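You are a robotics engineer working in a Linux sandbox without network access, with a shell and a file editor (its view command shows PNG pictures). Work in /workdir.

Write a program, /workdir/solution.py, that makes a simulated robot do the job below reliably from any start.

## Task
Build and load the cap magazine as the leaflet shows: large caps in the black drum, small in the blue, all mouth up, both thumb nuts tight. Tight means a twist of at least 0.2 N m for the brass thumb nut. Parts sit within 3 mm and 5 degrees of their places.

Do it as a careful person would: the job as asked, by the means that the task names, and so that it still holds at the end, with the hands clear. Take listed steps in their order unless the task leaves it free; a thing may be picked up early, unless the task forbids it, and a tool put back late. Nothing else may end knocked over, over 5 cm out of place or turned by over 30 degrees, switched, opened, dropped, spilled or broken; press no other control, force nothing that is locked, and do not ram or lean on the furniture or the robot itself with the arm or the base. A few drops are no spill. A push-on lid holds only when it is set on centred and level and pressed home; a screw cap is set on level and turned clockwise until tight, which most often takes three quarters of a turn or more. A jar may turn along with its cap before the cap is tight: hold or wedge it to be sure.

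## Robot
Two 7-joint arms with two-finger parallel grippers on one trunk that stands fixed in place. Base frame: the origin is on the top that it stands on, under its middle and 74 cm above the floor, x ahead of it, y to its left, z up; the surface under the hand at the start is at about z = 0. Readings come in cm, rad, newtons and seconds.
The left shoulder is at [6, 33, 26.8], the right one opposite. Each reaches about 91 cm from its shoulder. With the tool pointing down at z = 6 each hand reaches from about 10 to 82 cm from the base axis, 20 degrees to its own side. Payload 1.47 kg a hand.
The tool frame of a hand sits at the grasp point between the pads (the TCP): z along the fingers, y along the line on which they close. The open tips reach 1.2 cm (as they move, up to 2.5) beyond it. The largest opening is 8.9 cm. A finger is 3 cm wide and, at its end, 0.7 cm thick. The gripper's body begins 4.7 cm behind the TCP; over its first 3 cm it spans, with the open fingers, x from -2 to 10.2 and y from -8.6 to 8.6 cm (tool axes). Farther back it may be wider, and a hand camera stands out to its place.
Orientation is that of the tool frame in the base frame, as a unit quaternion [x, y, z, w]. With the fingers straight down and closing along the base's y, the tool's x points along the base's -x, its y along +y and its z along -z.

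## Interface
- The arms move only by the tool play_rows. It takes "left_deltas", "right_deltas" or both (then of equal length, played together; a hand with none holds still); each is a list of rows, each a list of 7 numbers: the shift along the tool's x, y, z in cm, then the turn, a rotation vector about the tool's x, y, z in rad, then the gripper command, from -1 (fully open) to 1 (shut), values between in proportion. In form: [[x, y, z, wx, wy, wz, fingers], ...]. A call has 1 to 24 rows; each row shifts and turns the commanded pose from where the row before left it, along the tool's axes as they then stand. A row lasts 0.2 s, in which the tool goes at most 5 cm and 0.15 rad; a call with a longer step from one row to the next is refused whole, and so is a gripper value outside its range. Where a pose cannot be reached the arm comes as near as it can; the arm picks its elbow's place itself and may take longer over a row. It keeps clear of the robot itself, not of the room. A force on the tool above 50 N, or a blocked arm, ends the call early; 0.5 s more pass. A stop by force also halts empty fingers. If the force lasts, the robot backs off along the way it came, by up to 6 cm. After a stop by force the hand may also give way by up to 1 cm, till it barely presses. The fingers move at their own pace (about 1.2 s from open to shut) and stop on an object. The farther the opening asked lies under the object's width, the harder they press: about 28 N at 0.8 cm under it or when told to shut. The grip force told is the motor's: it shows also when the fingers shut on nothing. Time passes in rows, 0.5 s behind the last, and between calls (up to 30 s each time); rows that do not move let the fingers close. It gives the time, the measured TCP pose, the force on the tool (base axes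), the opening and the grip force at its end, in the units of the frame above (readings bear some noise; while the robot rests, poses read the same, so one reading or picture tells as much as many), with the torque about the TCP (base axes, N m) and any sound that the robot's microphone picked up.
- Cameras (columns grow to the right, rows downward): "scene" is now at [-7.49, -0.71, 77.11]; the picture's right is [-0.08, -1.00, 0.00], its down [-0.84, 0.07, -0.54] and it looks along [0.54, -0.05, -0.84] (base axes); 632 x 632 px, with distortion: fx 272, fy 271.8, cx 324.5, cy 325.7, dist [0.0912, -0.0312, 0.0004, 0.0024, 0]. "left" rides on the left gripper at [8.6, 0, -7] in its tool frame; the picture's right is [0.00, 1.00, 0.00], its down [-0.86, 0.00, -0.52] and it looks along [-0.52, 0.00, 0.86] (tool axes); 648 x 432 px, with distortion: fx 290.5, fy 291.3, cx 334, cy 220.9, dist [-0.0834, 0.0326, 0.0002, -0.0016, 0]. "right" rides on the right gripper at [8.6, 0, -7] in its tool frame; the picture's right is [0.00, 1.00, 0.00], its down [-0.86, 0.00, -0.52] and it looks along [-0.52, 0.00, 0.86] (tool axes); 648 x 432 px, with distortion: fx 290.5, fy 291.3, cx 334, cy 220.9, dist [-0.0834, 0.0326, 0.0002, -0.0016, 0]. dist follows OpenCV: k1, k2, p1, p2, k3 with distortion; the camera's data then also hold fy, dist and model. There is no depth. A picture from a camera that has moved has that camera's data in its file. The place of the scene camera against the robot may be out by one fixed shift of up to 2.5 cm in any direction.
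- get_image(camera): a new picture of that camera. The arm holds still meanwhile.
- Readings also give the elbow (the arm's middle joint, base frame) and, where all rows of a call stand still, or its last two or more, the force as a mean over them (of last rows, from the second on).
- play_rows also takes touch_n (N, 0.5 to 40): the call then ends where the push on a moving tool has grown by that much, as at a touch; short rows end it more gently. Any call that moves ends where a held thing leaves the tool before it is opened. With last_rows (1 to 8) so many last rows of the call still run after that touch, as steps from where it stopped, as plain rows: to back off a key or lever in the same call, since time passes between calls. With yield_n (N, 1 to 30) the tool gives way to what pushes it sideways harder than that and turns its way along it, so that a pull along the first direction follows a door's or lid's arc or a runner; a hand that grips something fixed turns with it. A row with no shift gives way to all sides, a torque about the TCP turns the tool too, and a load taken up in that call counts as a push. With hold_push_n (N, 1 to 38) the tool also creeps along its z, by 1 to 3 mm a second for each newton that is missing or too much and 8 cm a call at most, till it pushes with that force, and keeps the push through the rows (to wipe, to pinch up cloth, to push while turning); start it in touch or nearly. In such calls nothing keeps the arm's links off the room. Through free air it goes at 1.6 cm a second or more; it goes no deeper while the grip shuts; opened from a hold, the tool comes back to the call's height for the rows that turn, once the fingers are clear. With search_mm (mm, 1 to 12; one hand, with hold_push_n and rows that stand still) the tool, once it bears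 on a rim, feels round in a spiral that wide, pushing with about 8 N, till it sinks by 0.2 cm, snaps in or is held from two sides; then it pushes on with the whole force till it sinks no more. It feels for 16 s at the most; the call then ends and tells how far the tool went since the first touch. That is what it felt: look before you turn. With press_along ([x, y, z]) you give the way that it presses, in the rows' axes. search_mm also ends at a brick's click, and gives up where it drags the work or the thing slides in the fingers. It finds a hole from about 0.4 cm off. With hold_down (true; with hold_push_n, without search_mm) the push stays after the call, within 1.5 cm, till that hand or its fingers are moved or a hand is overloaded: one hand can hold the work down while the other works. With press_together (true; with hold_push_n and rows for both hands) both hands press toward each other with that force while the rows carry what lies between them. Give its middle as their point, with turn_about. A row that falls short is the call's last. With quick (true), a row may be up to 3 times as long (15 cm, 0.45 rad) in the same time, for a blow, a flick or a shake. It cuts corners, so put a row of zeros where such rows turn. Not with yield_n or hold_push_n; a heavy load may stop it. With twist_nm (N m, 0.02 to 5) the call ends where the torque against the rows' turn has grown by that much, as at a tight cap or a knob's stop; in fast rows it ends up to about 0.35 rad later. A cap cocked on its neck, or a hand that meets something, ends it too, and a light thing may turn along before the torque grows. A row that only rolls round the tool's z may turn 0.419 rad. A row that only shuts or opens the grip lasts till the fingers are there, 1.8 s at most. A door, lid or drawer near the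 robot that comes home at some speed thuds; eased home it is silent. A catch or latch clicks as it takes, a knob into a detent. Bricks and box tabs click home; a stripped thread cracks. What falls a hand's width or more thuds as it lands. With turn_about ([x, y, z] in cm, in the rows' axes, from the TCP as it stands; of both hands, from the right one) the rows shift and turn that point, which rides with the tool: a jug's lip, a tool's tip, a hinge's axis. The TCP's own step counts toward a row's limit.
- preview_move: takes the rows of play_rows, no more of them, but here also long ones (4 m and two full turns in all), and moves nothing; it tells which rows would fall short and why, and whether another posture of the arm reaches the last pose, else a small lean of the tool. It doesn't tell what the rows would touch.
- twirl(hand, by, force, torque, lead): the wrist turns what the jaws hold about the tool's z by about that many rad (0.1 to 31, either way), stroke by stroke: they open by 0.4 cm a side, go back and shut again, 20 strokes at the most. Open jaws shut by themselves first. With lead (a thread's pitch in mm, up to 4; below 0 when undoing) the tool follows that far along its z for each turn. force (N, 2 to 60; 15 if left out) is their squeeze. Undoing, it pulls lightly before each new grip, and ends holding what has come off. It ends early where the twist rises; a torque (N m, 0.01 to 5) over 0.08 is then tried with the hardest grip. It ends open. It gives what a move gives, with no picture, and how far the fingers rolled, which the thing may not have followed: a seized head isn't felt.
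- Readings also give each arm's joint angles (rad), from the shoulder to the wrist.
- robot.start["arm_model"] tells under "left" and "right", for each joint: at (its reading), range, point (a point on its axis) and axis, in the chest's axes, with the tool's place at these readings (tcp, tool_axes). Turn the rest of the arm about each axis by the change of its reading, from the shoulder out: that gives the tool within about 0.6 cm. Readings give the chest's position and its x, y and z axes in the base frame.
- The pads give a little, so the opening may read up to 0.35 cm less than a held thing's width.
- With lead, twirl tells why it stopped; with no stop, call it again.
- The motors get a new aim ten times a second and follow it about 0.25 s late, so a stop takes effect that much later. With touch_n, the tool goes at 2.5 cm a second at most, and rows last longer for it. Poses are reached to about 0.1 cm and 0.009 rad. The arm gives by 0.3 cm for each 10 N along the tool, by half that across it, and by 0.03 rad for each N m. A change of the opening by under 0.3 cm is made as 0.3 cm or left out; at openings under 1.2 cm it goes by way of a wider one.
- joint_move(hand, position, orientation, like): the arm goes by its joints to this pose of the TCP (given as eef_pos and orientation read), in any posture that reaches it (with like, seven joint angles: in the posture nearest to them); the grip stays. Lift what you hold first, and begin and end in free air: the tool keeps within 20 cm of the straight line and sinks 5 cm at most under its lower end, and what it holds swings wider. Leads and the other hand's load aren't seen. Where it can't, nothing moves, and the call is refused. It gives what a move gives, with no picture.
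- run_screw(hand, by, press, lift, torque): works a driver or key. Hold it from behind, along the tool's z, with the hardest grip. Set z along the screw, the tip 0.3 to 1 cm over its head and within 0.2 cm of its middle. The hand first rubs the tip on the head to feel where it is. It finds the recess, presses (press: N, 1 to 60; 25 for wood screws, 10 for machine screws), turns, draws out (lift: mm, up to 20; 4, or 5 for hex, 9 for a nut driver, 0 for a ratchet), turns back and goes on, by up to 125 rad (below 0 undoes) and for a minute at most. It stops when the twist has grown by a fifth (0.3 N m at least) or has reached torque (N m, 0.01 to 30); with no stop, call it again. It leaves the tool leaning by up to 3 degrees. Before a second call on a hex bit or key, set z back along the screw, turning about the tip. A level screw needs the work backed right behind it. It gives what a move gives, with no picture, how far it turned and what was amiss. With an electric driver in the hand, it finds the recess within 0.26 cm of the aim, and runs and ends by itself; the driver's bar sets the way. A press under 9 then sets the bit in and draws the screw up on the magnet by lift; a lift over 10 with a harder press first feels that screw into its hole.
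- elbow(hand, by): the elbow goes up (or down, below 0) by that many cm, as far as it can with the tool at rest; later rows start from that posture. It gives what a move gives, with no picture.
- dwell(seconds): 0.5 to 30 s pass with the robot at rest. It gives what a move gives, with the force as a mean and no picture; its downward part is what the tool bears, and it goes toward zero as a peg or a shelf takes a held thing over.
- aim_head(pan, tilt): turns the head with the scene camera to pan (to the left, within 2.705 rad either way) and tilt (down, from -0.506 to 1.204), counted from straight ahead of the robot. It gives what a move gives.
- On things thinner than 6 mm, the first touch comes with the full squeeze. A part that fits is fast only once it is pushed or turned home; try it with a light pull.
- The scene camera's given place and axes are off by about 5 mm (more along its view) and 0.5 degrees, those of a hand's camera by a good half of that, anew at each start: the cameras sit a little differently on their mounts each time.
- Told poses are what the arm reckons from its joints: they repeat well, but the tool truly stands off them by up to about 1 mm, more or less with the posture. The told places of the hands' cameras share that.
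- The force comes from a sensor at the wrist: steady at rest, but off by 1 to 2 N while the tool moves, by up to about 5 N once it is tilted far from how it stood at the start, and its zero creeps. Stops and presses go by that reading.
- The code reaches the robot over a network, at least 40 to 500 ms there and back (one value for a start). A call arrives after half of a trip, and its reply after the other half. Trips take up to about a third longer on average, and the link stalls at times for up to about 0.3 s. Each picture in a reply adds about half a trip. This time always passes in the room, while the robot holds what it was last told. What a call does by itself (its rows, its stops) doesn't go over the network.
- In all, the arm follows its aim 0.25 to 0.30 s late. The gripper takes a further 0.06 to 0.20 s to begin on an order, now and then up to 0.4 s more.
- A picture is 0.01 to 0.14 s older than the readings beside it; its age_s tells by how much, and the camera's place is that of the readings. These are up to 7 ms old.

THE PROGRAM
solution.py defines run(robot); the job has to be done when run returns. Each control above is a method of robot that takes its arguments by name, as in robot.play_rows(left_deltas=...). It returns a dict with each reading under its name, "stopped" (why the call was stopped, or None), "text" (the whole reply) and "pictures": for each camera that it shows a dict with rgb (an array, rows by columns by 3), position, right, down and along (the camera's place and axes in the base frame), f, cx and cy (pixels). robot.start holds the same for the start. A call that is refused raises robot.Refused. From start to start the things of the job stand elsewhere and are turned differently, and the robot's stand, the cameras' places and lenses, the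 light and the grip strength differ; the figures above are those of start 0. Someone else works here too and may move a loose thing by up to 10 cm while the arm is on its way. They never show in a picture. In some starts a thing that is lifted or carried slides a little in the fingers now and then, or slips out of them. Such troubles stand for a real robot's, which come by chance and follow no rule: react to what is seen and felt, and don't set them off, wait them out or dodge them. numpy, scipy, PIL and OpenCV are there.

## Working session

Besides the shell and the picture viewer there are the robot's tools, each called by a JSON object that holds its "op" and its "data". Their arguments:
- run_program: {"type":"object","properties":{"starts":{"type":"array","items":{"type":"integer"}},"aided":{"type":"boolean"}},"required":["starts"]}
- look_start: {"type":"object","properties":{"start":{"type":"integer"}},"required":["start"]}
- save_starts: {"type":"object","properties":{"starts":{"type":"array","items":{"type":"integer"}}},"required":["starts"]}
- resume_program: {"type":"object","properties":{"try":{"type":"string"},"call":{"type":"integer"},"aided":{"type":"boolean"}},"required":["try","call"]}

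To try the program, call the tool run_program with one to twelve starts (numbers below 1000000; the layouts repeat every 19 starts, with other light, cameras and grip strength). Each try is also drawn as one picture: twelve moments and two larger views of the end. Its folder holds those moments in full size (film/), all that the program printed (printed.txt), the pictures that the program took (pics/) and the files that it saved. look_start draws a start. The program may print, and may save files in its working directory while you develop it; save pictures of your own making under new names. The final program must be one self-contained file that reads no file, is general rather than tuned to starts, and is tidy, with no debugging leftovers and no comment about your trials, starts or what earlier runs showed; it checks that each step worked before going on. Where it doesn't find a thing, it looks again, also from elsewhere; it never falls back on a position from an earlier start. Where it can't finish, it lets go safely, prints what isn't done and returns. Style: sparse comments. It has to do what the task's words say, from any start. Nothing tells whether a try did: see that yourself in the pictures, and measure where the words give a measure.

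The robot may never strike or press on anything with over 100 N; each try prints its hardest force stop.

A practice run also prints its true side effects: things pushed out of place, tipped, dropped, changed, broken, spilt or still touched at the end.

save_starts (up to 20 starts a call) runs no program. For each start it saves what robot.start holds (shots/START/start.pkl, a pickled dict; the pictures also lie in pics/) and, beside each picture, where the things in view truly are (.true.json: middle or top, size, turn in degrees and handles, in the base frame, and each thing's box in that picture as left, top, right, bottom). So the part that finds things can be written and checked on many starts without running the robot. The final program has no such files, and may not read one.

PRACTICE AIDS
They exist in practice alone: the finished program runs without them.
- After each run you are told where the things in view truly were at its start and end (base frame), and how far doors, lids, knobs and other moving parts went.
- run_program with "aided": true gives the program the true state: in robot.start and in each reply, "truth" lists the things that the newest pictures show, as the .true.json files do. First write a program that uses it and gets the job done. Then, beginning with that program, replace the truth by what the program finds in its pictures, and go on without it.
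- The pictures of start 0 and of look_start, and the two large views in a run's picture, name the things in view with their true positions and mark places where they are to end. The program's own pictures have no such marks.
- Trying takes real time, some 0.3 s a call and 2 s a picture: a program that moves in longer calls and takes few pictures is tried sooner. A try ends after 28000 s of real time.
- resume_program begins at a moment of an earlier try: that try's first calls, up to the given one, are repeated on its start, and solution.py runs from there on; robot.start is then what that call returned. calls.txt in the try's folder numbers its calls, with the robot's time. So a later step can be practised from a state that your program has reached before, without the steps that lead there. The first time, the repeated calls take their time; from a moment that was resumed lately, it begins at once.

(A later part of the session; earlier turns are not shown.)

```bash
cd /workdir && cat src/c_vision.py src/d_finding.py
```

```text
# Seeing.

def slides(reach, turn=0.0):
    """Ways in which a fit may shift and turn a thing that rests on a level surface."""
    ways = [(reach, 0, 0, 0, 0, 0), (0, reach, 0, 0, 0, 0)]
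    return np.array(ways + [(0, 0, 0, 0, 0, turn)] * (turn > 0), float)


class View:
    """A picture, freed of its distortion, with the pose of its camera."""

    def __init__(self, picture):
        self.focus = np.array([picture["f"], picture["fy"]], float)
        self.centre = np.array([picture["cx"], picture["cy"]], float)
        lens = np.diag([*self.focus, 1.0])
        lens[:2, 2] = self.centre
        self.size = picture["rgb"].shape[:2]
        maps = cv2.initUndistortRectifyMap(lens, np.array(picture["dist"], float), None, lens,
                                           self.size[::-1], cv2.CV_32FC1)
        rgb = cv2.remap(picture["rgb"], *maps, cv2.INTER_CUBIC, borderMode=cv2.BORDER_REPLICATE)
        self.colour = np.log(cv2.GaussianBlur(rgb.astype(np.float32), (0, 0), 0.6) + 8)
        axes = np.array([picture["right"], picture["down"], picture["along"]], float).T
        self.eye = self.told = frame(picture["position"], Rotation.from_matrix(axes).as_rotvec())
        self.open = np.zeros(self.size, np.float32)
        self.open[2:-2, 2:-2] = 1
        self.tints, self.redness = {}, None

    def correct(self, offset, mount):
        self.eye = offset @ self.told @ mount

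    def project(self, points):
        local = (points - place_of(self.eye)) @ self.eye[:3, :3]
        return local[..., :2] / np.maximum(local[..., 2:], 0.5) * self.focus + self.centre

    def ground(self, pixels, height=0.0):
        """Where the rays through these pixels meet a level plane."""
        flat = (np.asarray(pixels, float) - self.centre) / self.focus
        rays = np.concatenate([flat, np.ones_like(flat[..., :1])], -1) @ self.eye[:3, :3].T
        return place_of(self.eye) + rays * (height - self.eye[2, 3]) / np.minimum(rays[..., 2:], -1e-3)

    def scale(self, point):
        """Pixels to the centimetre at a point."""
        return self.focus[0] / max(1.0, dot(point - place_of(self.eye), self.eye[:3, 2]))

    def sample(self, image, pixels):
        pixels = np.clip(pixels, -9, 9999).astype(np.float32)
        flat = pixels.reshape(-1, pixels.shape[-2], 2)
        return cv2.remap(image, flat, None, cv2.INTER_LINEAR).reshape(pixels.shape[:-1] + image.shape[2:])

    def shadow(self, cloud, grow=0):
        """The pixels that a convex cloud of points covers."""
        mask = np.zeros(self.size, np.uint8)
        cloud = cloud[(cloud - place_of(self.eye)) @ self.eye[:3, 2] > 0.5]
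        if len(cloud) > 2:
            hull = cv2.convexHull(self.project(cloud).round().astype(np.int32))
            cv2.fillConvexPoly(mask, hull, 1)
            if grow:
                cv2.polylines(mask, [hull], True, 1, 2 * grow)
        return mask > 0

    def hide(self, clouds, grow=2):
        for cloud in clouds:
            self.open[self.shadow(cloud, grow)] = 0

    def grade(self):
        """Rates each pixel for each tint, with the table's colour as the reference."""
        warmth = self.colour[..., 0] - self.colour[..., 2]
        grid = np.mgrid[0:self.size[0]:4, 0:self.size[1]:4]
        spots = self.ground(np.stack(grid[::-1], -1))
        near = (spots[..., 0] > -5) & (spots[..., 0] < 85) & (abs(spots[..., 1]) < 50) & (self.open[::4, ::4] > 0)
        plain = (warmth[::4, ::4] < 0.05) & (self.colour[::4, ::4, 0] > np.log(65))
        chosen = near & plain if (near & plain).sum() > 200 else np.ones_like(near)
        bluer = chosen & (warmth[::4, ::4] <= np.percentile(warmth[::4, ::4][chosen], 70))
        red, green, blue = np.moveaxis(self.colour - np.median(self.colour[::4, ::4][bluer], axis=0), -1, 0)
        warm = red - blue
        glare = cv2.dilate((warm > 0.45).astype(np.uint8), np.ones((7, 7))) * np.maximum(red - 0.1, 0)
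        metal = ramp(warm + glare, 0.11, 0.56)
        yellow = ramp(green - blue - 0.6 * warm, -0.03, 0.03)
        self.redness = red - green
        self.tints = {
            "metal": metal,
            "copper": metal * (1 - yellow),
            "brass": metal * yellow,
            "hollow": ramp(self.redness, 0.7, 1.1),
            "blue": ramp(-warm, 0.2, 0.5),
            "dark": ramp(2 * warm - blue, 0.55, 0.95) * (1 - ramp(warm, 0.3, 0.45)),
            "white": ramp(red + warm, 0.2, 0.5) * (1 - ramp(warm, 0.35, 0.5)),
            "table": (1 - ramp(abs(warm), 0.08, 0.2)) * (1 - ramp(abs(green), 0.5, 0.8)),
        }

    def discount(self, orange):
        """Keeps as metal, in the pixels where the base shows, only what is paler than the base around it."""
        around = cv2.morphologyEx(cv2.medianBlur(self.redness, 5), cv2.MORPH_CLOSE, np.ones((41, 41)))
        keep = np.where(orange, ramp(np.minimum(around, 0.95) - self.redness, 0.08, 0.28), 1).astype(np.float32)
        for tint in ("metal", "copper", "brass"):
            self.tints[tint] = self.tints[tint] * keep
        self.tints["hollow"] = self.tints["hollow"] * ~orange

    def contour(self, pose, outlines):
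        """Points along the outlines as this view sees them, and their outward normals in the picture."""
        points, normals = [], []
        for cloud in outlines:
            pixels = self.project(carried(pose, cloud))
            ring = cv2.convexHull(pixels.astype(np.float32), returnPoints=False)[:, 0]
            ring = np.append(ring, ring[0])
            sides = np.diff(pixels[ring], axis=0)
            run = np.r_[0, np.cumsum(np.linalg.norm(sides, axis=1) + 1e-9)]
            at = np.linspace(0, run[-1], int(np.clip(4 * np.sqrt(run[-1]), 20, 120)), endpoint=False)
            points.append(np.stack([np.interp(at, run, axis) for axis in cloud[ring].T], -1))
            normals.append(unit(sides[np.searchsorted(run, at, "right") - 1])[:, ::-1] * (1, -1))
        return np.vstack(points), np.vstack(normals)

    def rate(self, poses, points, normals, image, gap):
        """How well poses put a contour on edges (0 to 1), and how much of it is in sight."""
        pixels = self.project(carried(poses, points))
        inner, outer = pixels - gap * normals, pixels + gap * normals
        seen = self.sample(self.open, inner) * self.sample(self.open, outer)
        step = self.sample(image, inner) - self.sample(image, outer)
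        if image.ndim == 3:
            step = np.linalg.norm(step, axis=-1)
            step = step / (step + 0.15)
        return (step * seen).sum(-1) / (seen.sum(-1) + 0.03 * len(points)), seen.mean(-1)

    def fit(self, pose, outlines, ways, image=None, gap=1.0):
        """Moves a shape along the ways given (base axes, about its middle) till it lies on the edges."""
        image = self.colour if image is None else image
        grid = np.array(list(itertools.product((0, -0.5, 0.5, -1, 1), repeat=len(ways))))
        middle = outlines[0].mean(0)
        size = np.linalg.norm(outlines[0] - middle, axis=1).max()
        while True:
            pivot = carried(pose, [middle])[0]
            stride = 0.5 * self.scale(pivot) * (np.linalg.norm(ways[:, :3], axis=1)
                                                + size * np.linalg.norm(ways[:, 3:], axis=1)).max()
            steps = grid @ ways
            poses = frame(pivot + steps[:, :3], steps[:, 3:]) @ frame(-pivot) @ pose
            scores, seen = self.rate(poses, *self.contour(pose, outlines), image, max(gap, 0.7 * stride))
            best = scores.argmax()
            pose, ways = poses[best], ways * 0.5
            if stride < 0.3:
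                return pose, float(scores[best]), float(seen[best])

    def blobs(self, mask):
        """The outlines of a mask's patches, largest first."""
        found, _ = cv2.findContours((mask * self.open > 0.5).astype(np.uint8), cv2.RETR_EXTERNAL,
                                    cv2.CHAIN_APPROX_NONE)
        return sorted((c[:, 0] for c in found if len(c) > 8), key=cv2.contourArea, reverse=True)

    def footprint(self, blob, height):
        """Pose (long side along y) and side lengths of the rectangle around a patch."""
        corners = cv2.boxPoints(cv2.minAreaRect(self.ground(blob, height)[:, :2].astype(np.float32)))
        short, long = sorted((corners[1] - corners[0], corners[2] - corners[1]), key=np.linalg.norm)
        pose = frame((*corners.mean(0), 0), np.arctan2(-long[0], long[1]) * UP)
        return pose, np.linalg.norm(short), np.linalg.norm(long)


def find_base(view):
    """The orange plate, or None. Which way round it lies is left open."""
    orange = ramp(view.colour[..., 0] - view.colour[..., 2], 0.3, 0.9)
    for blob in view.blobs(orange)[:6]:
        pose, short, long = view.footprint(blob, BASE_TOP)
        if 10 < short < 17 and 22 < long < 31:
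            pose, score, _ = view.fit(pose, [BASE.body], slides(1.0, 0.06), orange)
            if score > 0.35:
                return pose
    return None


def find_leaflet(view, base):
    """The base turned so that its x points to the leaflet, and the middle of the leaflet's front foot."""
    face = [LEAFLET[LEAFLET[:, 0] < LEAFLET_LEAN / 2 + 0.1]]
    fits = []
    for bench in (base, base @ yawed(np.pi)):
        for ahead, aside in itertools.product((22, 28), (-8, 0, 8)):
            start = bench @ frame((ahead, aside, 0))
            pose, score, _ = view.fit(start, face, slides(4, 0.1), 1 - view.tints["table"], gap=1.5)
            fits.append((score, bench, pose))
    score, bench, pose = max(fits, key=lambda fit: fit[0])
    return (bench, pose) if score > 0.3 else None


def find_screws(view, bench, reach=0.3):
    """Index and measured place of each of the base's screws that shows clearly."""
    found = []
    for index, screw in enumerate(SCREWS):
        pose, score, seen = view.fit(bench @ frame(screw), [SCREW], slides(reach), -view.colour[..., 0], gap=1.3)
        if score > 0.3 and seen > 0.9 and unit(place_of(view.eye) - place_of(pose))[2] > 0.55:
            found.append((index, place_of(pose)))
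    return found


def calibrate(sights, bench):
    """Adjusts the base's pose, and each hand's offset and camera mount, to sights (hand, view, screw, pixel)."""
    hands = sorted({sight[0] for sight in sights})

    def unpack(x):
        fixes = {hand: (frame((*m[6:], 0)), frame(m[:3], m[3:6])) for hand, m in zip(hands, x[3:].reshape(-1, 8))}
        return bench @ frame((x[0], x[1], 0), x[2] * UP), fixes

    def errors(x):
        pose, fixes = unpack(x)
        out = [(x[3:].reshape(-1, 8) / (0.8, 0.8, 0.8, 0.015, 0.015, 0.015, 0.3, 0.3)).ravel()]
        for hand, view, index, pixel in sights:
            view.correct(*fixes[hand])
            out.append(view.project(carried(pose, SCREWS)[index]) - pixel)
        return np.concatenate(out)

    x = np.zeros(3 + 8 * len(hands))
    for loss in ("soft_l1", "cauchy"):
        x = least_squares(errors, x, loss=loss, f_scale=0.7, x_scale="jac").x
    return (*unpack(x), np.median(abs(errors(x))))


def fit_cover(view, knob):
    """Turns the faint pane about its knob till its outline fits."""
    poses = knob @ yawed(np.arange(0, np.pi, 0.05))
    gap = max(1.5, 0.3 * view.scale(place_of(knob)))
    pose = max(poses, key=lambda p: view.rate(p, *view.contour(p, PANE[:1]), view.colour, gap)[0])
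    return view.fit(pose, PANE, slides(0.4, 0.05))


def facing(view, pose):
    return dot(pose[:3, 2], unit(place_of(view.eye) - place_of(pose)))


def hollow_match(view, kind, pose):
    """From -1 to 1: whether a cap's deep red hollow shows where this pose has its mouth."""
    hollow, body = view.tints["hollow"], view.shadow(carried(pose, kind.body))
    mouth = view.shadow(carried(pose, kind.edges[1]), 1) & body & (facing(view, pose) > 0.1)

    def peak(area):
        return np.percentile(hollow[area], 88) if area.sum() > 5 else 0.0

    return (2 * peak(mouth) - 1) * ramp(facing(view, pose), 0.1, 0.5) - peak(body & ~mouth)


def fit_round(view, kinds, pixel, floor):
    """The cap or nut, upright or fallen over, that best explains a patch: score, share in sight, thing."""
    def attempt(kind, pitch, heading=0.0):
        lift = kind.radius if pitch == np.pi / 2 else kind.height / 2
        start = frame(view.ground(pixel, floor + lift)) @ yawed(heading) @ pitched(pitch)
        ways = slides(0.4 * kind.radius, 0.35 * (pitch == np.pi / 2))
        pose, score, seen = view.fit(start @ frame((0, 0, -kind.height / 2)), [kind.body], ways,
                                     view.tints["metal"], gap=1.2)
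        bias = 0.12 * hollow_match(view, kind, pose) if kind in CAPS else 0.0
        return (score + bias - 0.03 * pitch) * (seen > 0.55), score, seen, Thing(kind, pose)

    fits = [attempt(kind, 0.0) for kind in kinds]
    if max(fit[0] for fit in fits) < 0.72:
        fits += [attempt(kind, np.pi) for kind in kinds]
        fits += [attempt(kind, np.pi / 2, heading) for kind in kinds for heading in np.arange(6) * np.pi / 3]
    return max(fits, key=lambda fit: fit[0])[1:]


def fit_flat(view, kind, pixel, floor):
    """A drum, a holder or the cover's knob fitted to a patch: score, share in sight, thing."""
    lift = 2.0 if kind is COVER else 1.0
    start = frame(view.ground(pixel, floor + lift) - lift * UP)
    ways = slides(0.4 * kind.radius, 0.4 * (kind is HOLDER))
    fits = [view.fit(start @ yawed(yaw), [kind.body], ways, view.tints[kind.tint], gap=1.2)
            for yaw in np.arange(4 if kind is HOLDER else 1) * np.pi / 4]
    pose, score, seen = max(fits, key=lambda fit: fit[1] * (fit[2] > 0.55))
    return score, seen, Thing(kind, pose)


def identify(view, kinds, pixel, depth, floor):
    """The thing on a floor that best explains a patch around a pixel, with depth pixels to the patch's edge."""
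    spot = view.ground(pixel, floor + 1)
    size = depth / view.scale(spot)
    kinds = [kind for kind in kinds if 0.45 * kind.width < 2 * size < 3 * kind.width] if kinds[0].tint in METALS \
        else [kind for kind in kinds if 0.35 < size / kind.radius < 1.5]
    if kinds and kinds[0].tint in METALS:
        u, v = np.round(pixel).astype(int)
        around = np.s_[max(0, v - int(depth)):v + int(depth) + 1, max(0, u - int(depth)):u + int(depth) + 1]
        tint = max(METALS, key=lambda name: view.tints[name][around].sum())
        kinds = [kind for kind in kinds if kind.tint == tint]
    if not kinds:
        return None
    score, seen, thing = fit_round(view, kinds, pixel, floor) if kinds[0].tint in METALS \
        else fit_flat(view, kinds[0], pixel, floor)
    if seen < 0.55 or score < (0.3 if floor else 0.42):
        return None
    rim = view.project(lathe((thing.kind.radius + 1.8, 0), at=thing.middle))
    if not floor and (view.sample(view.tints["table"], rim) * view.sample(view.open, rim)).mean() < 0.25:
        return None
    if thing.kind is COVER:
        thing.pose, outline, _ = fit_cover(view, thing.pose)
        if outline < 0.33:
            return None
    thing.quality = score * seen * min(1.0, view.scale(spot) / 14)
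    return thing


def find_things(view, kinds, floor_under):
    """The things of these kinds in a view; floor_under gives a pixel's floor, or None to pass it over."""
    things = []
    for tint in ("metal", "blue", "dark", "white"):
        wanted = [kind for kind in kinds if kind.tint == tint or tint == "metal" and kind.tint in METALS]
        for blob in view.blobs(view.tints[tint]) if wanted else ():
            spot = view.ground(blob.mean(0))
            if np.linalg.norm(spot - place_of(view.eye)) > 60 or cv2.contourArea(blob) < 0.4 * view.scale(spot) ** 2:
                continue
            patch = cv2.fillPoly(np.zeros(view.size, np.uint8), [blob], 1)
            for _ in range(3):
                depth = cv2.distanceTransform(np.pad(patch, 1), cv2.DIST_L2, 5)[1:-1, 1:-1]
                peak = np.array(np.unravel_index(depth.argmax(), depth.shape)[::-1], float)
                core = np.argwhere(depth > 0.8 * depth.max())[:, ::-1]
                pixel = core[np.linalg.norm(core - peak, axis=1) <= depth.max()].mean(0) if len(core) else peak
                floor = floor_under(pixel) if depth.max() > 2 else None
                thing = None if floor is None else identify(view, wanted, pixel, depth.max(), floor)
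                if thing is None:
                    break
                things.append(thing)
                patch[view.shadow(carried(thing.pose, thing.kind.body), 2)] = 0
    return things


def fit_level(view, kind, pose):
    """Fits a thing closely by sliding and turning it on what it rests on; gives its pose and score."""
    if kind in DRUMS:
        poses = pose @ yawed(np.linspace(-0.5, 0.5, 15) * kind.period)
        pose = max(poses, key=lambda p: view.rate(p, *view.contour(p, kind.edges[1:]), view.colour, 2.5)[0])
    edges = kind.edges if facing(view, pose) > 0.3 else kind.edges[:1]
    turn = 0.04 if kind.period else 0.12 * (abs(pose[2, 2]) < 0.5)
    pose, score, seen = view.fit(pose, edges, slides(0.2, turn))
    return pose, score * (seen > 0.4)


def refine(view, thing):
    return fit_level(view, thing.kind, thing.pose)


def fit_held(view, kind, pose):
    """Where a thing sits between the pads, in which it may have slid or turned."""
    ways = np.array([(0, 0, 0.5, 0, 0, 0)] + [(0, 0, 0, 0, 0, 0.08)] * (kind.period > 0))
    found, score, _ = view.fit(pose, kind.edges, ways)
    before, _ = view.rate(pose, *view.contour(pose, kind.edges), view.colour, 1.0)
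    return found if score > max(0.35, before + 0.1 * (kind in CAPS)) and found[2, 3] < pose[2, 3] + 0.2 else pose


def sits(view, seat, within=0.25):
    """Whether a view shows a part in its seat."""
    kind = seat.kind
    if kind in CAPS:
        rims = [lathe((kind.radius, kind.height)), kind.edges[1]]
        pose, score, seen = view.fit(seat.pose, rims, slides(0.2))
        ring = view.project(carried(pose, lathe((0.6 * kind.radius, kind.height))))
        score *= seen > 0.6 and view.sample(view.tints["metal"], ring).mean() > 0.5
    else:
        pose, score = fit_level(view, kind, seat.pose)
    turn = wrap(yaw_of(pose) - yaw_of(seat.pose), kind.period) if kind.period else 0.0
    return score > kind.clear and apart(pose, seat.pose) < within and abs(turn) < 0.07
```

```bash
cd /workdir && cat src/e_arm.py src/f_table.py
```

```text
# The robot.

SHOULDERS = {"left": np.array([6.0, 33.0, 26.8]), "right": np.array([6.0, -33.0, 26.8])}
JOINT_LOW = np.array([-2.9, -1.8, -1.0, -0.5, -2.6, 0.3, -2.85])
JOINT_HIGH = np.array([2.9, 1.9, 1.0, 3.1, 2.6, 2.5, 2.85])
CAMERA = np.array([8.6, 0.0, -7.0])
OPEN = 8.8
PAD = 1.5
# Prisms: x, y, yaw, half x, half y, corner radius, bottom, top.
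MAST = np.array([(0, 0, 0, 0, 0, 5.2, 0, 5.5), (2.5, 0, 0, 6.5, 0.5, 2.3, 5, 14), (-2, 0, 0, 1, 0, 3, 5, 24),
                 (-5, 0, 0, 2, 0, 3, 24, 46), (-8, 0, 0, 2, 0, 3.5, 46, 70), (-8, 0, 0, 2, 3, 7, 68, 90)], float)
COLUMNS = np.array([(x, y, 0, 0, 0, *size) for x, y, _ in SHOULDERS.values()
                    for size in ((6.4, 0, 1.5), (5.3, 0, 17), (7.5, 17, 34))], float)


class Trouble(Exception):
    """A step went wrong in a way that another attempt may put right."""


class Refusal(Trouble):
    """The robot would not do what was asked, and has not moved."""


def unhindered(stopped):
    if stopped:
        raise Trouble(stopped)


def hand_down(yaw=0.0, tilt=0.0):
    """Fingers down; the camera is toward the robot at yaw 0 and sinks as the tilt grows."""
    return yawed(yaw) @ pitched(np.pi - np.asarray(tilt, float))


def tip_length(width):
    return np.interp(width, (2.2, 3.1, 4.4, 6.7, 8.9), (2.51, 2.47, 2.35, 1.96, 1.22))


def finger_clouds(width):
    """Convex pieces of the gripper that its own camera sees, in the tool frame."""
    half, tip = width / 2, tip_length(width)
    clouds = [box((-2.1, 2.1), (-4.4, 4.4), (-4.9, -7))]
    for s in (-1, 1):
        clouds += [box((-PAD, PAD), (s * half, s * (half + 0.65)), (tip, tip - 4.3)),
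                   box((-1, 1), (s * half, s * (half + 1.2)), (tip - 1.2, tip - 4.3)),
                   np.r_[box((-PAD, PAD), (s * half, s * (half + 1.6)), (tip - 3.9, tip - 5.3)),
                         box((-PAD, PAD), (s * 1.2, s * 3), (-6.5,))],
                   np.r_[box((-0.8, 0.8), (s * half, s * (half + 1.6)), (tip - 4.4,)),
                         box((-0.8, 0.8), (s * (0.75 * half + 5.1),), (-4.2 - 0.1 * width, -5.4))]]
    return clouds


def hand_balls(width):
    """Points and balls (x, y, z, radius) that cover the hand, in the tool frame."""
    half, tip = width / 2, tip_length(width)
    side = [(x, y, tip - z, 0) for x, y, z in box(np.linspace(-PAD, PAD, 5), (half, half + 0.65), (0, 0.9))]
    side += [(x, y, tip - z, 0) for x, y, z in box((-PAD, PAD), (half, half + 0.65), (1.8, 2.8, 3.8))]
    side += [(x, half + 1.2, tip - z, 0) for x in (-1, 0, 1) for z in (1.1, 2.4)]
    side += [(x, half + 0.7, tip - 4.7, 1.0) for x in (-0.6, 0.6)]
    side += [(0, half + 2.3, -4.3, 1.1), (0, 0.75 * half + 4.1, -5.3, 1.1), (0, 2.3, -7, 2.4), (0, 1.2, -10.5, 3.2),
             (0, 1, -14, 3.8), (0, 4.6, -15, 1.6)]
    middle = [(0, 0, -7, 2.3), (9.4, 0, -8.3, 2.0), (6.3, 0, -11, 1.2), (0, 0, -18, 4.2), (0, 0, -22.5, 4.6),
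              (0, 0, -27, 5.0)]
    return np.array(side + [(x, -y, z, r) for x, y, z, r in side] + middle)


def posture(side, poses):
    """Joint angles with the elbow up, and their slack (below 0 if out of reach)."""
    shoulder, along = SHOULDERS[side], poses[..., :3, 2]
    upper, fore = np.hypot(5.25, 29.3), np.hypot(7.75, 34.25)
    flange = place_of(poses) - 24.7 * along - shoulder
    crank = unit(np.cross(np.cross(UP, place_of(poses) - shoulder), -along))
    for _ in range(8):
        wrist = flange - 7.6 * crank
        span, out = np.linalg.norm(wrist, axis=-1), unit(wrist * (1, 1, 0))
        lean = np.arctan2(dot(wrist, out), wrist[..., 2])
        first = lean - np.arccos(np.clip((upper ** 2 + span ** 2 - fore ** 2) / (2 * upper * span), -1, 1))
        second = lean + np.arccos(np.clip((fore ** 2 + span ** 2 - upper ** 2) / (2 * fore * span), -1, 1))
        second = second + np.arctan2(7.75, 34.25)
        forearm = out * np.sin(second)[..., None] + UP * np.cos(second)[..., None]
        across = np.cross(UP, out)
        hinge = unit(np.cross(forearm, along))
        hinge = hinge * np.sign(dot(hinge, across))[..., None]
        crank = np.cross(along, hinge)

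    def angle(a, b, axis):
        return np.arctan2(dot(np.cross(a, b), axis), dot(a, b))

    sign = -1 if side == "left" else 1
    lift = first - np.arctan2(5.25, 29.3)
    joints = np.stack([sign * np.arctan2(out[..., 1], out[..., 0]), lift, 0 * lift, second - lift,
                       sign * angle(across, hinge, forearm), angle(forearm, along, hinge),
                       sign * angle(crank, poses[..., :3, 0], along)], -1)
    slack = np.minimum((upper + fore - 0.8 - span) / 4,
                       np.minimum(joints - JOINT_LOW, JOINT_HIGH - joints).min(-1) / 0.3)
    return joints, slack


def placed_balls(poses, balls):
    centres = carried(poses, balls[:, :3])
    return np.concatenate([centres, np.broadcast_to(balls[:, 3:], centres.shape[:-1] + (1,))], -1)


def clearance(balls, prisms):
    """Least gap between each set of balls and any of the prisms."""
    balls = balls.astype(np.float32)
    least = np.full(balls.shape[:-2], 99.0)
    for x, y, yaw, half_x, half_y, corner, bottom, top in prisms.astype(np.float32):
        dx, dy = balls[..., 0] - x, balls[..., 1] - y
        u, v = abs(dx * np.cos(yaw) + dy * np.sin(yaw)) - half_x, abs(dy * np.cos(yaw) - dx * np.sin(yaw)) - half_y
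        beside = np.hypot(np.maximum(u, 0), np.maximum(v, 0)) + np.minimum(np.maximum(u, v), 0) - corner
        above = np.maximum(balls[..., 2] - top, bottom - balls[..., 2])
        gap = np.hypot(np.maximum(beside, 0), np.maximum(above, 0)) + np.minimum(np.maximum(beside, above), 0)
        least = np.minimum(least, (gap - balls[..., 3]).min(-1))
    return least


def line(start, end, stride, spin=None):
    """Evenly spaced poses after start up to end; spin is the turn about the vertical, which may be the long way."""
    spin = wrap(yaw_of(end) - yaw_of(start)) if spin is None else spin
    rest = turn_of(np.linalg.inv(start) @ yawed(-spin) @ end)
    shift = place_of(end) - place_of(start)
    count = max(np.linalg.norm(shift) / stride, (abs(spin) + np.linalg.norm(rest)) / min(0.14, 0.04 * stride + 0.01))
    share = np.linspace(0, 1, int(count) + 2)[1:]
    poses = yawed(share * spin) @ start @ frame(turn=np.outer(share, rest))
    poses[:, :3, 3] = place_of(start) + np.outer(share, shift)
    return poses


class Arm:
    def __init__(self, robot, side, readings):
        self.robot, self.side, self.readings = robot, side, readings
        self.model = {key: np.array(value, float) for key, value in robot.start["arm_model"][side].items()}
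        self.tool = frame(self.model["tcp"], Rotation.from_matrix(self.model["tool_axes"].T).as_rotvec())
        self.offset = self.mount = np.eye(4)
        self.opening = OPEN

    @property
    def pose(self):
        turn = Rotation.from_quat(self.readings[self.side + "_orientation"]).as_rotvec()
        return self.offset @ frame(self.readings[self.side + "_eef_pos"], turn)

    @property
    def width(self):
        return self.readings[self.side + "_width"]

    @property
    def joints(self):
        return np.array(self.readings[self.side + "_joint angles"])

    @property
    def holds(self):
        return self.width > self.opening + 0.35

    def call(self, control, **arguments):
        try:
            reply = getattr(self.robot, control)(**arguments)
        except self.robot.Refused as refusal:
            raise Refusal(f"{control} was refused: {refusal}") from refusal
        self.readings.update(reply)
        return reply.get("stopped")

    def rows(self, poses):
        steps = np.linalg.inv(np.concatenate([[self.pose], poses[:-1]])) @ poses
        fingers = np.clip(1 - (self.opening + 0.04) / 4.44, -1, 1)
        return np.c_[place_of(steps), turn_of(steps), np.full(len(steps), fingers)].round(6).tolist()

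    def follow(self, poses, **options):
        """Plays rows through the poses; gives the reason if that was stopped."""
        rows = self.rows(poses)
        for first in range(0, len(rows), 24):
            stopped = self.call("play_rows", **{self.side + "_deltas": rows[first:first + 24]}, **options)
            if stopped:
                return stopped
        return None

    def slide(self, goal, stride=3.0, **options):
        return self.follow(line(self.pose, goal, stride), **options)

    def lower(self, goal, stride, **options):
        """Comes straight down to a pose; gives the height by which it stays short."""
        drop = self.pose[2, 3] - goal[2, 3]
        self.follow(raised(goal, np.linspace(drop, 0, int(abs(drop) / stride) + 2)[1:]), **options)
        return self.pose[2, 3] - goal[2, 3]

    def feel(self, width_mm, force):
        down = -self.pose[2, :3]
        self.follow(self.pose[None], hold_push_n=force, search_mm=width_mm, press_along=down.tolist())

    def open(self, opening):
        if abs(opening - self.width) > 0.3:
            self.grip(opening)
        self.opening = opening

    def grip(self, opening):
        self.opening = opening
        self.follow(self.pose[None])

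    def swing(self, goal):
        return self.call("joint_move", hand=self.side, position=(place_of(goal) - place_of(self.offset)).tolist(),
                         orientation=Rotation.from_matrix(goal[:3, :3]).as_quat().tolist(),
                         like=posture(self.side, goal)[0].tolist())

    def chain(self, joints):
        """For joint angles: a point on each joint's axis, the axes, and the tool's pose."""
        points, axes = self.model["point"], self.model["axis"]
        links = frame(points, (joints - self.model["at"])[..., None] * axes) @ frame(-points)
        moved = frame(SHOULDERS[self.side] * UP)
        for k in range(7):
            moved = links[..., k, :, :] = moved @ links[..., k, :, :]
        return carried(links, points[:, None])[..., 0, :], dot(links[..., :3, :3], axes[:, None]), moved @ self.tool

    def track(self, joints, poses):
        """The joint angles that rows through these poses bring about, or None if the arm can't follow."""
        path = []
        for pose in poses:
            for _ in range(2):
                points, axes, tool = self.chain(joints)
                error = np.r_[(place_of(pose) - place_of(tool)) / 100, turn_of(pose @ np.linalg.inv(tool))]
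                lever = np.c_[np.cross(axes, place_of(tool) - points) / 100, axes]
                joints = joints + lever @ np.linalg.solve(lever.T @ lever + 1e-5 * np.eye(6), error)
            if abs(error).max() > 0.004 or (abs(joints - self.model["range"].T) < 0.08).any():
                return None
            path.append(joints)

    def arc(self, joints, goal):
        """The joint angles along a swing to a pose, or None if that would stray too far to be allowed."""
        end, slack = posture(self.side, goal)
        path = np.linspace(joints, end, int(abs(end - joints).max() / 0.04) + 12)
        places = place_of(self.chain(path)[2])
        sag = places[[0, -1], 2].min() - places[:, 2].min()
        bulge = np.linalg.norm(places - np.linspace(places[0], places[-1], len(path)), axis=1).max()
        return path if slack > 0 and sag < 3.5 and bulge < 17 else None

    def balls(self, joints, width, load=()):
        """Balls that cover the arm, its hand and the points of a load."""
        points, axes, tool = self.chain(joints)
        upper, elbow, wrist = np.moveaxis(points, -2, 0)[2:5]
        outer, back, aside = np.moveaxis(axes, -2, 0)[3:6] * np.sign(SHOULDERS[self.side][1])
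        links = [(upper, 5.5), (elbow, 5.5), (elbow + 6.3 * outer, 5.3), (wrist + 27 * back, 6),
                 (wrist + 27 * back + 6 * outer, 5.3), (wrist + 18 * back, 5), (wrist + 9 * back + 4 * aside, 5.3),
                 (wrist + 6 * aside, 5), (wrist, 5.8)]
        links = np.stack([np.insert(centre, 3, radius, axis=-1) for centre, radius in links], -2)
        hand = np.vstack([hand_balls(width), np.insert(np.reshape(load, (-1, 3)), 3, 0, axis=1)])
        return np.concatenate([placed_balls(tool, hand), links], -2)

    def prisms(self, pose):
        """The arm in a pose, as an obstacle to the other one."""
        balls = self.balls(posture(self.side, pose)[0], OPEN)
        return np.array([(x, y, 0, 0, 0, r + 2, z - r - 1, z + r + 1) for x, y, z, r in balls if r > 1.5])

    def look(self):
        """A picture from the hand's camera, taken once the arm has come to rest."""
        for _ in range(3):
            before = place_of(self.pose)
            self.call("get_image", camera=self.side)
            if np.linalg.norm(place_of(self.pose) - before) < 0.22:
                break
        view = View(self.readings["pictures"][self.side])
        view.correct(self.offset, self.mount)
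        view.hide([carried(self.pose, cloud) for cloud in finger_clouds(self.width)])
        return view


# What is known about the table.

WALL = 47.0


def prisms_of(kind, pose):
    x, y, z = place_of(pose)
    if pose[2, 2] > 0.999:
        return [(x, y, yaw_of(pose), *solid[:3], -1, z + solid[3]) for solid in kind.solids]
    body = carried(pose, np.vstack([kind.body, kind.underside]) if kind.period else kind.body)
    (x, y), sides, angle = cv2.minAreaRect(body[:, :2].astype(np.float32))
    corner = min(sides) / 4
    return [(x, y, np.radians(angle), *(np.divide(sides, 2) - corner), corner, -1, body[:, 2].max())]


def beside(spots, prisms):
    """The distance over the table from each spot to the nearest of the prisms."""
    flat = np.array(prisms, float).reshape(-1, 8) * (1, 1, 1, 1, 1, 1, 0, 0) + (0, 0, 0, 0, 0, 0, -99, 99)
    return clearance(np.insert(spots, 3, 0, axis=-1)[..., None, :], flat)


class Table:
    def __init__(self, bench, leaflet):
        self.bench = bench
        self.leaflet = np.linalg.inv(bench) @ leaflet
        self.loose, self.seats = [], []
        self.spots = carried(bench, box(np.arange(-40, 45, 3.0), np.arange(-62, 63, 3.0), (0,)))
        self.bare = np.zeros(len(self.spots), bool)
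        self.unseen = np.ones(len(self.spots), bool)

    def lay_out(self, blue_end):
        """Works out the places of all parts, in the leaflet's order."""
        posts = [self.bench @ frame((0, end * POST_OFFSET, 0)) for end in (-blue_end, blue_end)]
        self.seats = [Seat(kind, raised(post, BASE_TOP)) for kind, post in zip(DRUMS, posts)]
        for kind, floor, post in zip(CAPS, POCKET_FLOORS, posts):
            pockets = sorted(raised(post @ POCKETS, floor), key=lambda pocket: apart(pocket, self.bench).round(1))
            self.seats += [Seat(kind, pocket, mouth=BASE_TOP + DISC_TOP) for pocket in pockets]
        self.seats += [Seat(COVER, raised(self.bench, POST_TOP)), *[Seat(NUT, raised(p, NUT_FOOT)) for p in posts]]

    @property
    def mounted(self):
        return [seat for seat in self.seats if seat.filled]

    def like(self, kind):
        return [thing for thing in self.loose if thing.kind is kind]

    def missing(self, kinds, counts=lambda thing: True):
        things = [*filter(counts, self.loose), *self.mounted]
        return [kind for kind in kinds if sum(t.kind is kind for t in things) < kind.count]

    def furniture(self):
        def prism(pose, *size):
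            return (*place_of(pose)[:2], yaw_of(pose), *size)

        found = [*prisms_of(BASE, self.bench), prism(self.bench @ frame((WALL + 50, 0, 0)), 50, 200, 0, -1, 200)]
        for end in (-POST_OFFSET, POST_OFFSET):
            post = self.bench @ frame((0, end, 0))
            found += [prism(post, 0, 0, 0.8, -1, POST_TOP), prism(post, 0, 0, 0.45, -1, STUD_TOP)]
        for share in np.arange(8) / 8:
            front = share * LEAFLET_LEAN
            step = self.bench @ self.leaflet @ frame(((front + LEAFLET_DEPTH) / 2, 0, 0))
            found.append(prism(step, (LEAFLET_DEPTH - front) / 2, 21.5, 0.7, -1, (share + 0.15) * LEAFLET_TOP))
        return np.vstack([found, MAST, COLUMNS])

    def obstacles(self, without=None):
        things = [t for t in self.loose + self.mounted if t is not without]
        return np.vstack([self.furniture(), *[prisms_of(t.kind, t.pose) for t in things]])

    def ledges(self):
        """The flat tops on which a dropped part may come to lie, highest first."""
        flat = [Thing(BASE, self.bench), *[t for t in self.loose + self.mounted if t.kind.period and t.upright]]
        return sorted((prisms_of(t.kind, t.pose)[0] for t in flat), key=lambda prism: -prism[-1])

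    def floor_under(self, view, pixel):
        for ledge in self.ledges():
            if beside(view.ground(pixel, ledge[-1] + 0.7), ledge) < 0.1:
                return ledge[-1]
        return None

    def absorb(self, view):
        """Brings the list of loose things up to date from a view."""
        view.hide([carried(self.bench @ self.leaflet, LEAFLET * (1, 1.03, 1.05))])
        view.hide([slab(hx + r - 0.3, hy + r - 0.3, r - 0.3, *np.linspace(low, high, 4)) + (x, y, 0)
                   for x, y, _, hx, hy, r, low, high in np.vstack([MAST[:4], COLUMNS])])
        view.hide([carried(seat.pose, seat.kind.body) for seat in self.mounted if not seat.kind.period])
        whole, base = view.open.copy(), carried(self.bench, BASE.body)
        view.hide([base, *[carried(seat.pose, seat.kind.edges[0]) for seat in self.mounted]])
        view.grade()
        found = find_things(view, LOOSE, lambda pixel: 0.0)
        ledges = self.ledges()
        self.merge(view, [t for t in found if t.kind.period or beside(t.middle, ledges) > 0])
        self.note_seen(view)
        view.open = whole
        self.find_strays(view, view.shadow(base, 2))
        view.open = whole

    def find_strays(self, view, base):
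        """Looks for the parts that are not on the table on top of the magazine and of other things."""
        kinds = self.missing({seat.kind: None for seat in self.seats}, lambda thing: thing.on_table)
        if not kinds:
            return
        view.open = view.open.copy()
        for seat in self.mounted:
            if seat.kind in DRUMS:
                base &= ~view.shadow(carried(seat.pose, seat.kind.body * (0.97, 0.97, 1)))
            if seat.kind.period:
                view.tints[seat.kind.tint][view.shadow(carried(seat.pose, seat.kind.body), 3)] = 0
        view.discount(base)
        for seat in self.seats:
            if seat.kind in kinds and seat.kind in CAPS and not seat.filled and sits(view, seat):
                seat.filled = True
                view.hide([carried(seat.pose, seat.kind.body)])
                self.loose = [thing for thing in self.loose if not self.same_place(thing, seat)]
        view.hide([carried(t.pose, t.kind.body) for t in self.loose if t.on_table and not t.kind.period])
        self.merge(view, find_things(view, kinds, lambda pixel: self.floor_under(view, pixel)))

    def merge(self, view, found):
        for old in list(self.loose):
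            rivals = [new for new in found if self.same_place(old, new)]
            if rivals:
                new = max(rivals, key=lambda thing: thing.quality)
                moved = np.linalg.norm(old.middle - new.middle) > 0.8 and new.quality > 0.45
                if new.quality > 0.85 * old.quality or moved:
                    self.loose.remove(old)
                else:
                    found = [thing for thing in found if thing is not new]
            elif self.is_gone(view, old):
                self.loose.remove(old)
        self.loose += found

    def note_seen(self, view):
        pixels = view.project(self.spots)
        sharp = np.linalg.norm(self.spots - place_of(view.eye), axis=1) < 50
        sharp &= (self.spots - place_of(view.eye)) @ view.eye[:3, 2] > 1
        clear = cv2.erode(view.open, np.ones((15, 15)))
        self.unseen &= ~(sharp & (view.sample(clear, pixels) > 0.9))
        self.bare |= sharp & (view.sample(clear * view.tints["table"], pixels) > 0.6)

    @staticmethod
    def same_place(a, b):
        gap = np.linalg.norm((a.middle - b.middle)[:2])
        if a.kind is b.kind:
            return gap < 1.2 * a.kind.solids[0][2] + a.kind.solids[0][3] / 4 + 2 * a.kind.solids[0][0]
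        return gap < 1.1

    @staticmethod
    def is_gone(view, thing):
        ray = thing.middle - place_of(view.eye)
        if np.linalg.norm(ray) > 50 or ray @ view.eye[:3, 2] < 3:
            return False
        area = view.shadow(carried(thing.pose, thing.kind.body)) & (view.open > 0)
        if area.sum() < 1.5 * (thing.kind.radius * view.scale(thing.middle)) ** 2:
            return False
        return view.tints[thing.kind.tint][area].mean() < 0.3

    def doubt(self, place, reach):
        """Has the table around a place looked at again."""
        self.unseen |= np.linalg.norm((self.spots - place)[:, :2], axis=1) < reach

    def forget(self, thing):
        if thing in self.loose:
            self.loose.remove(thing)
        self.doubt(thing.middle, 14)
```

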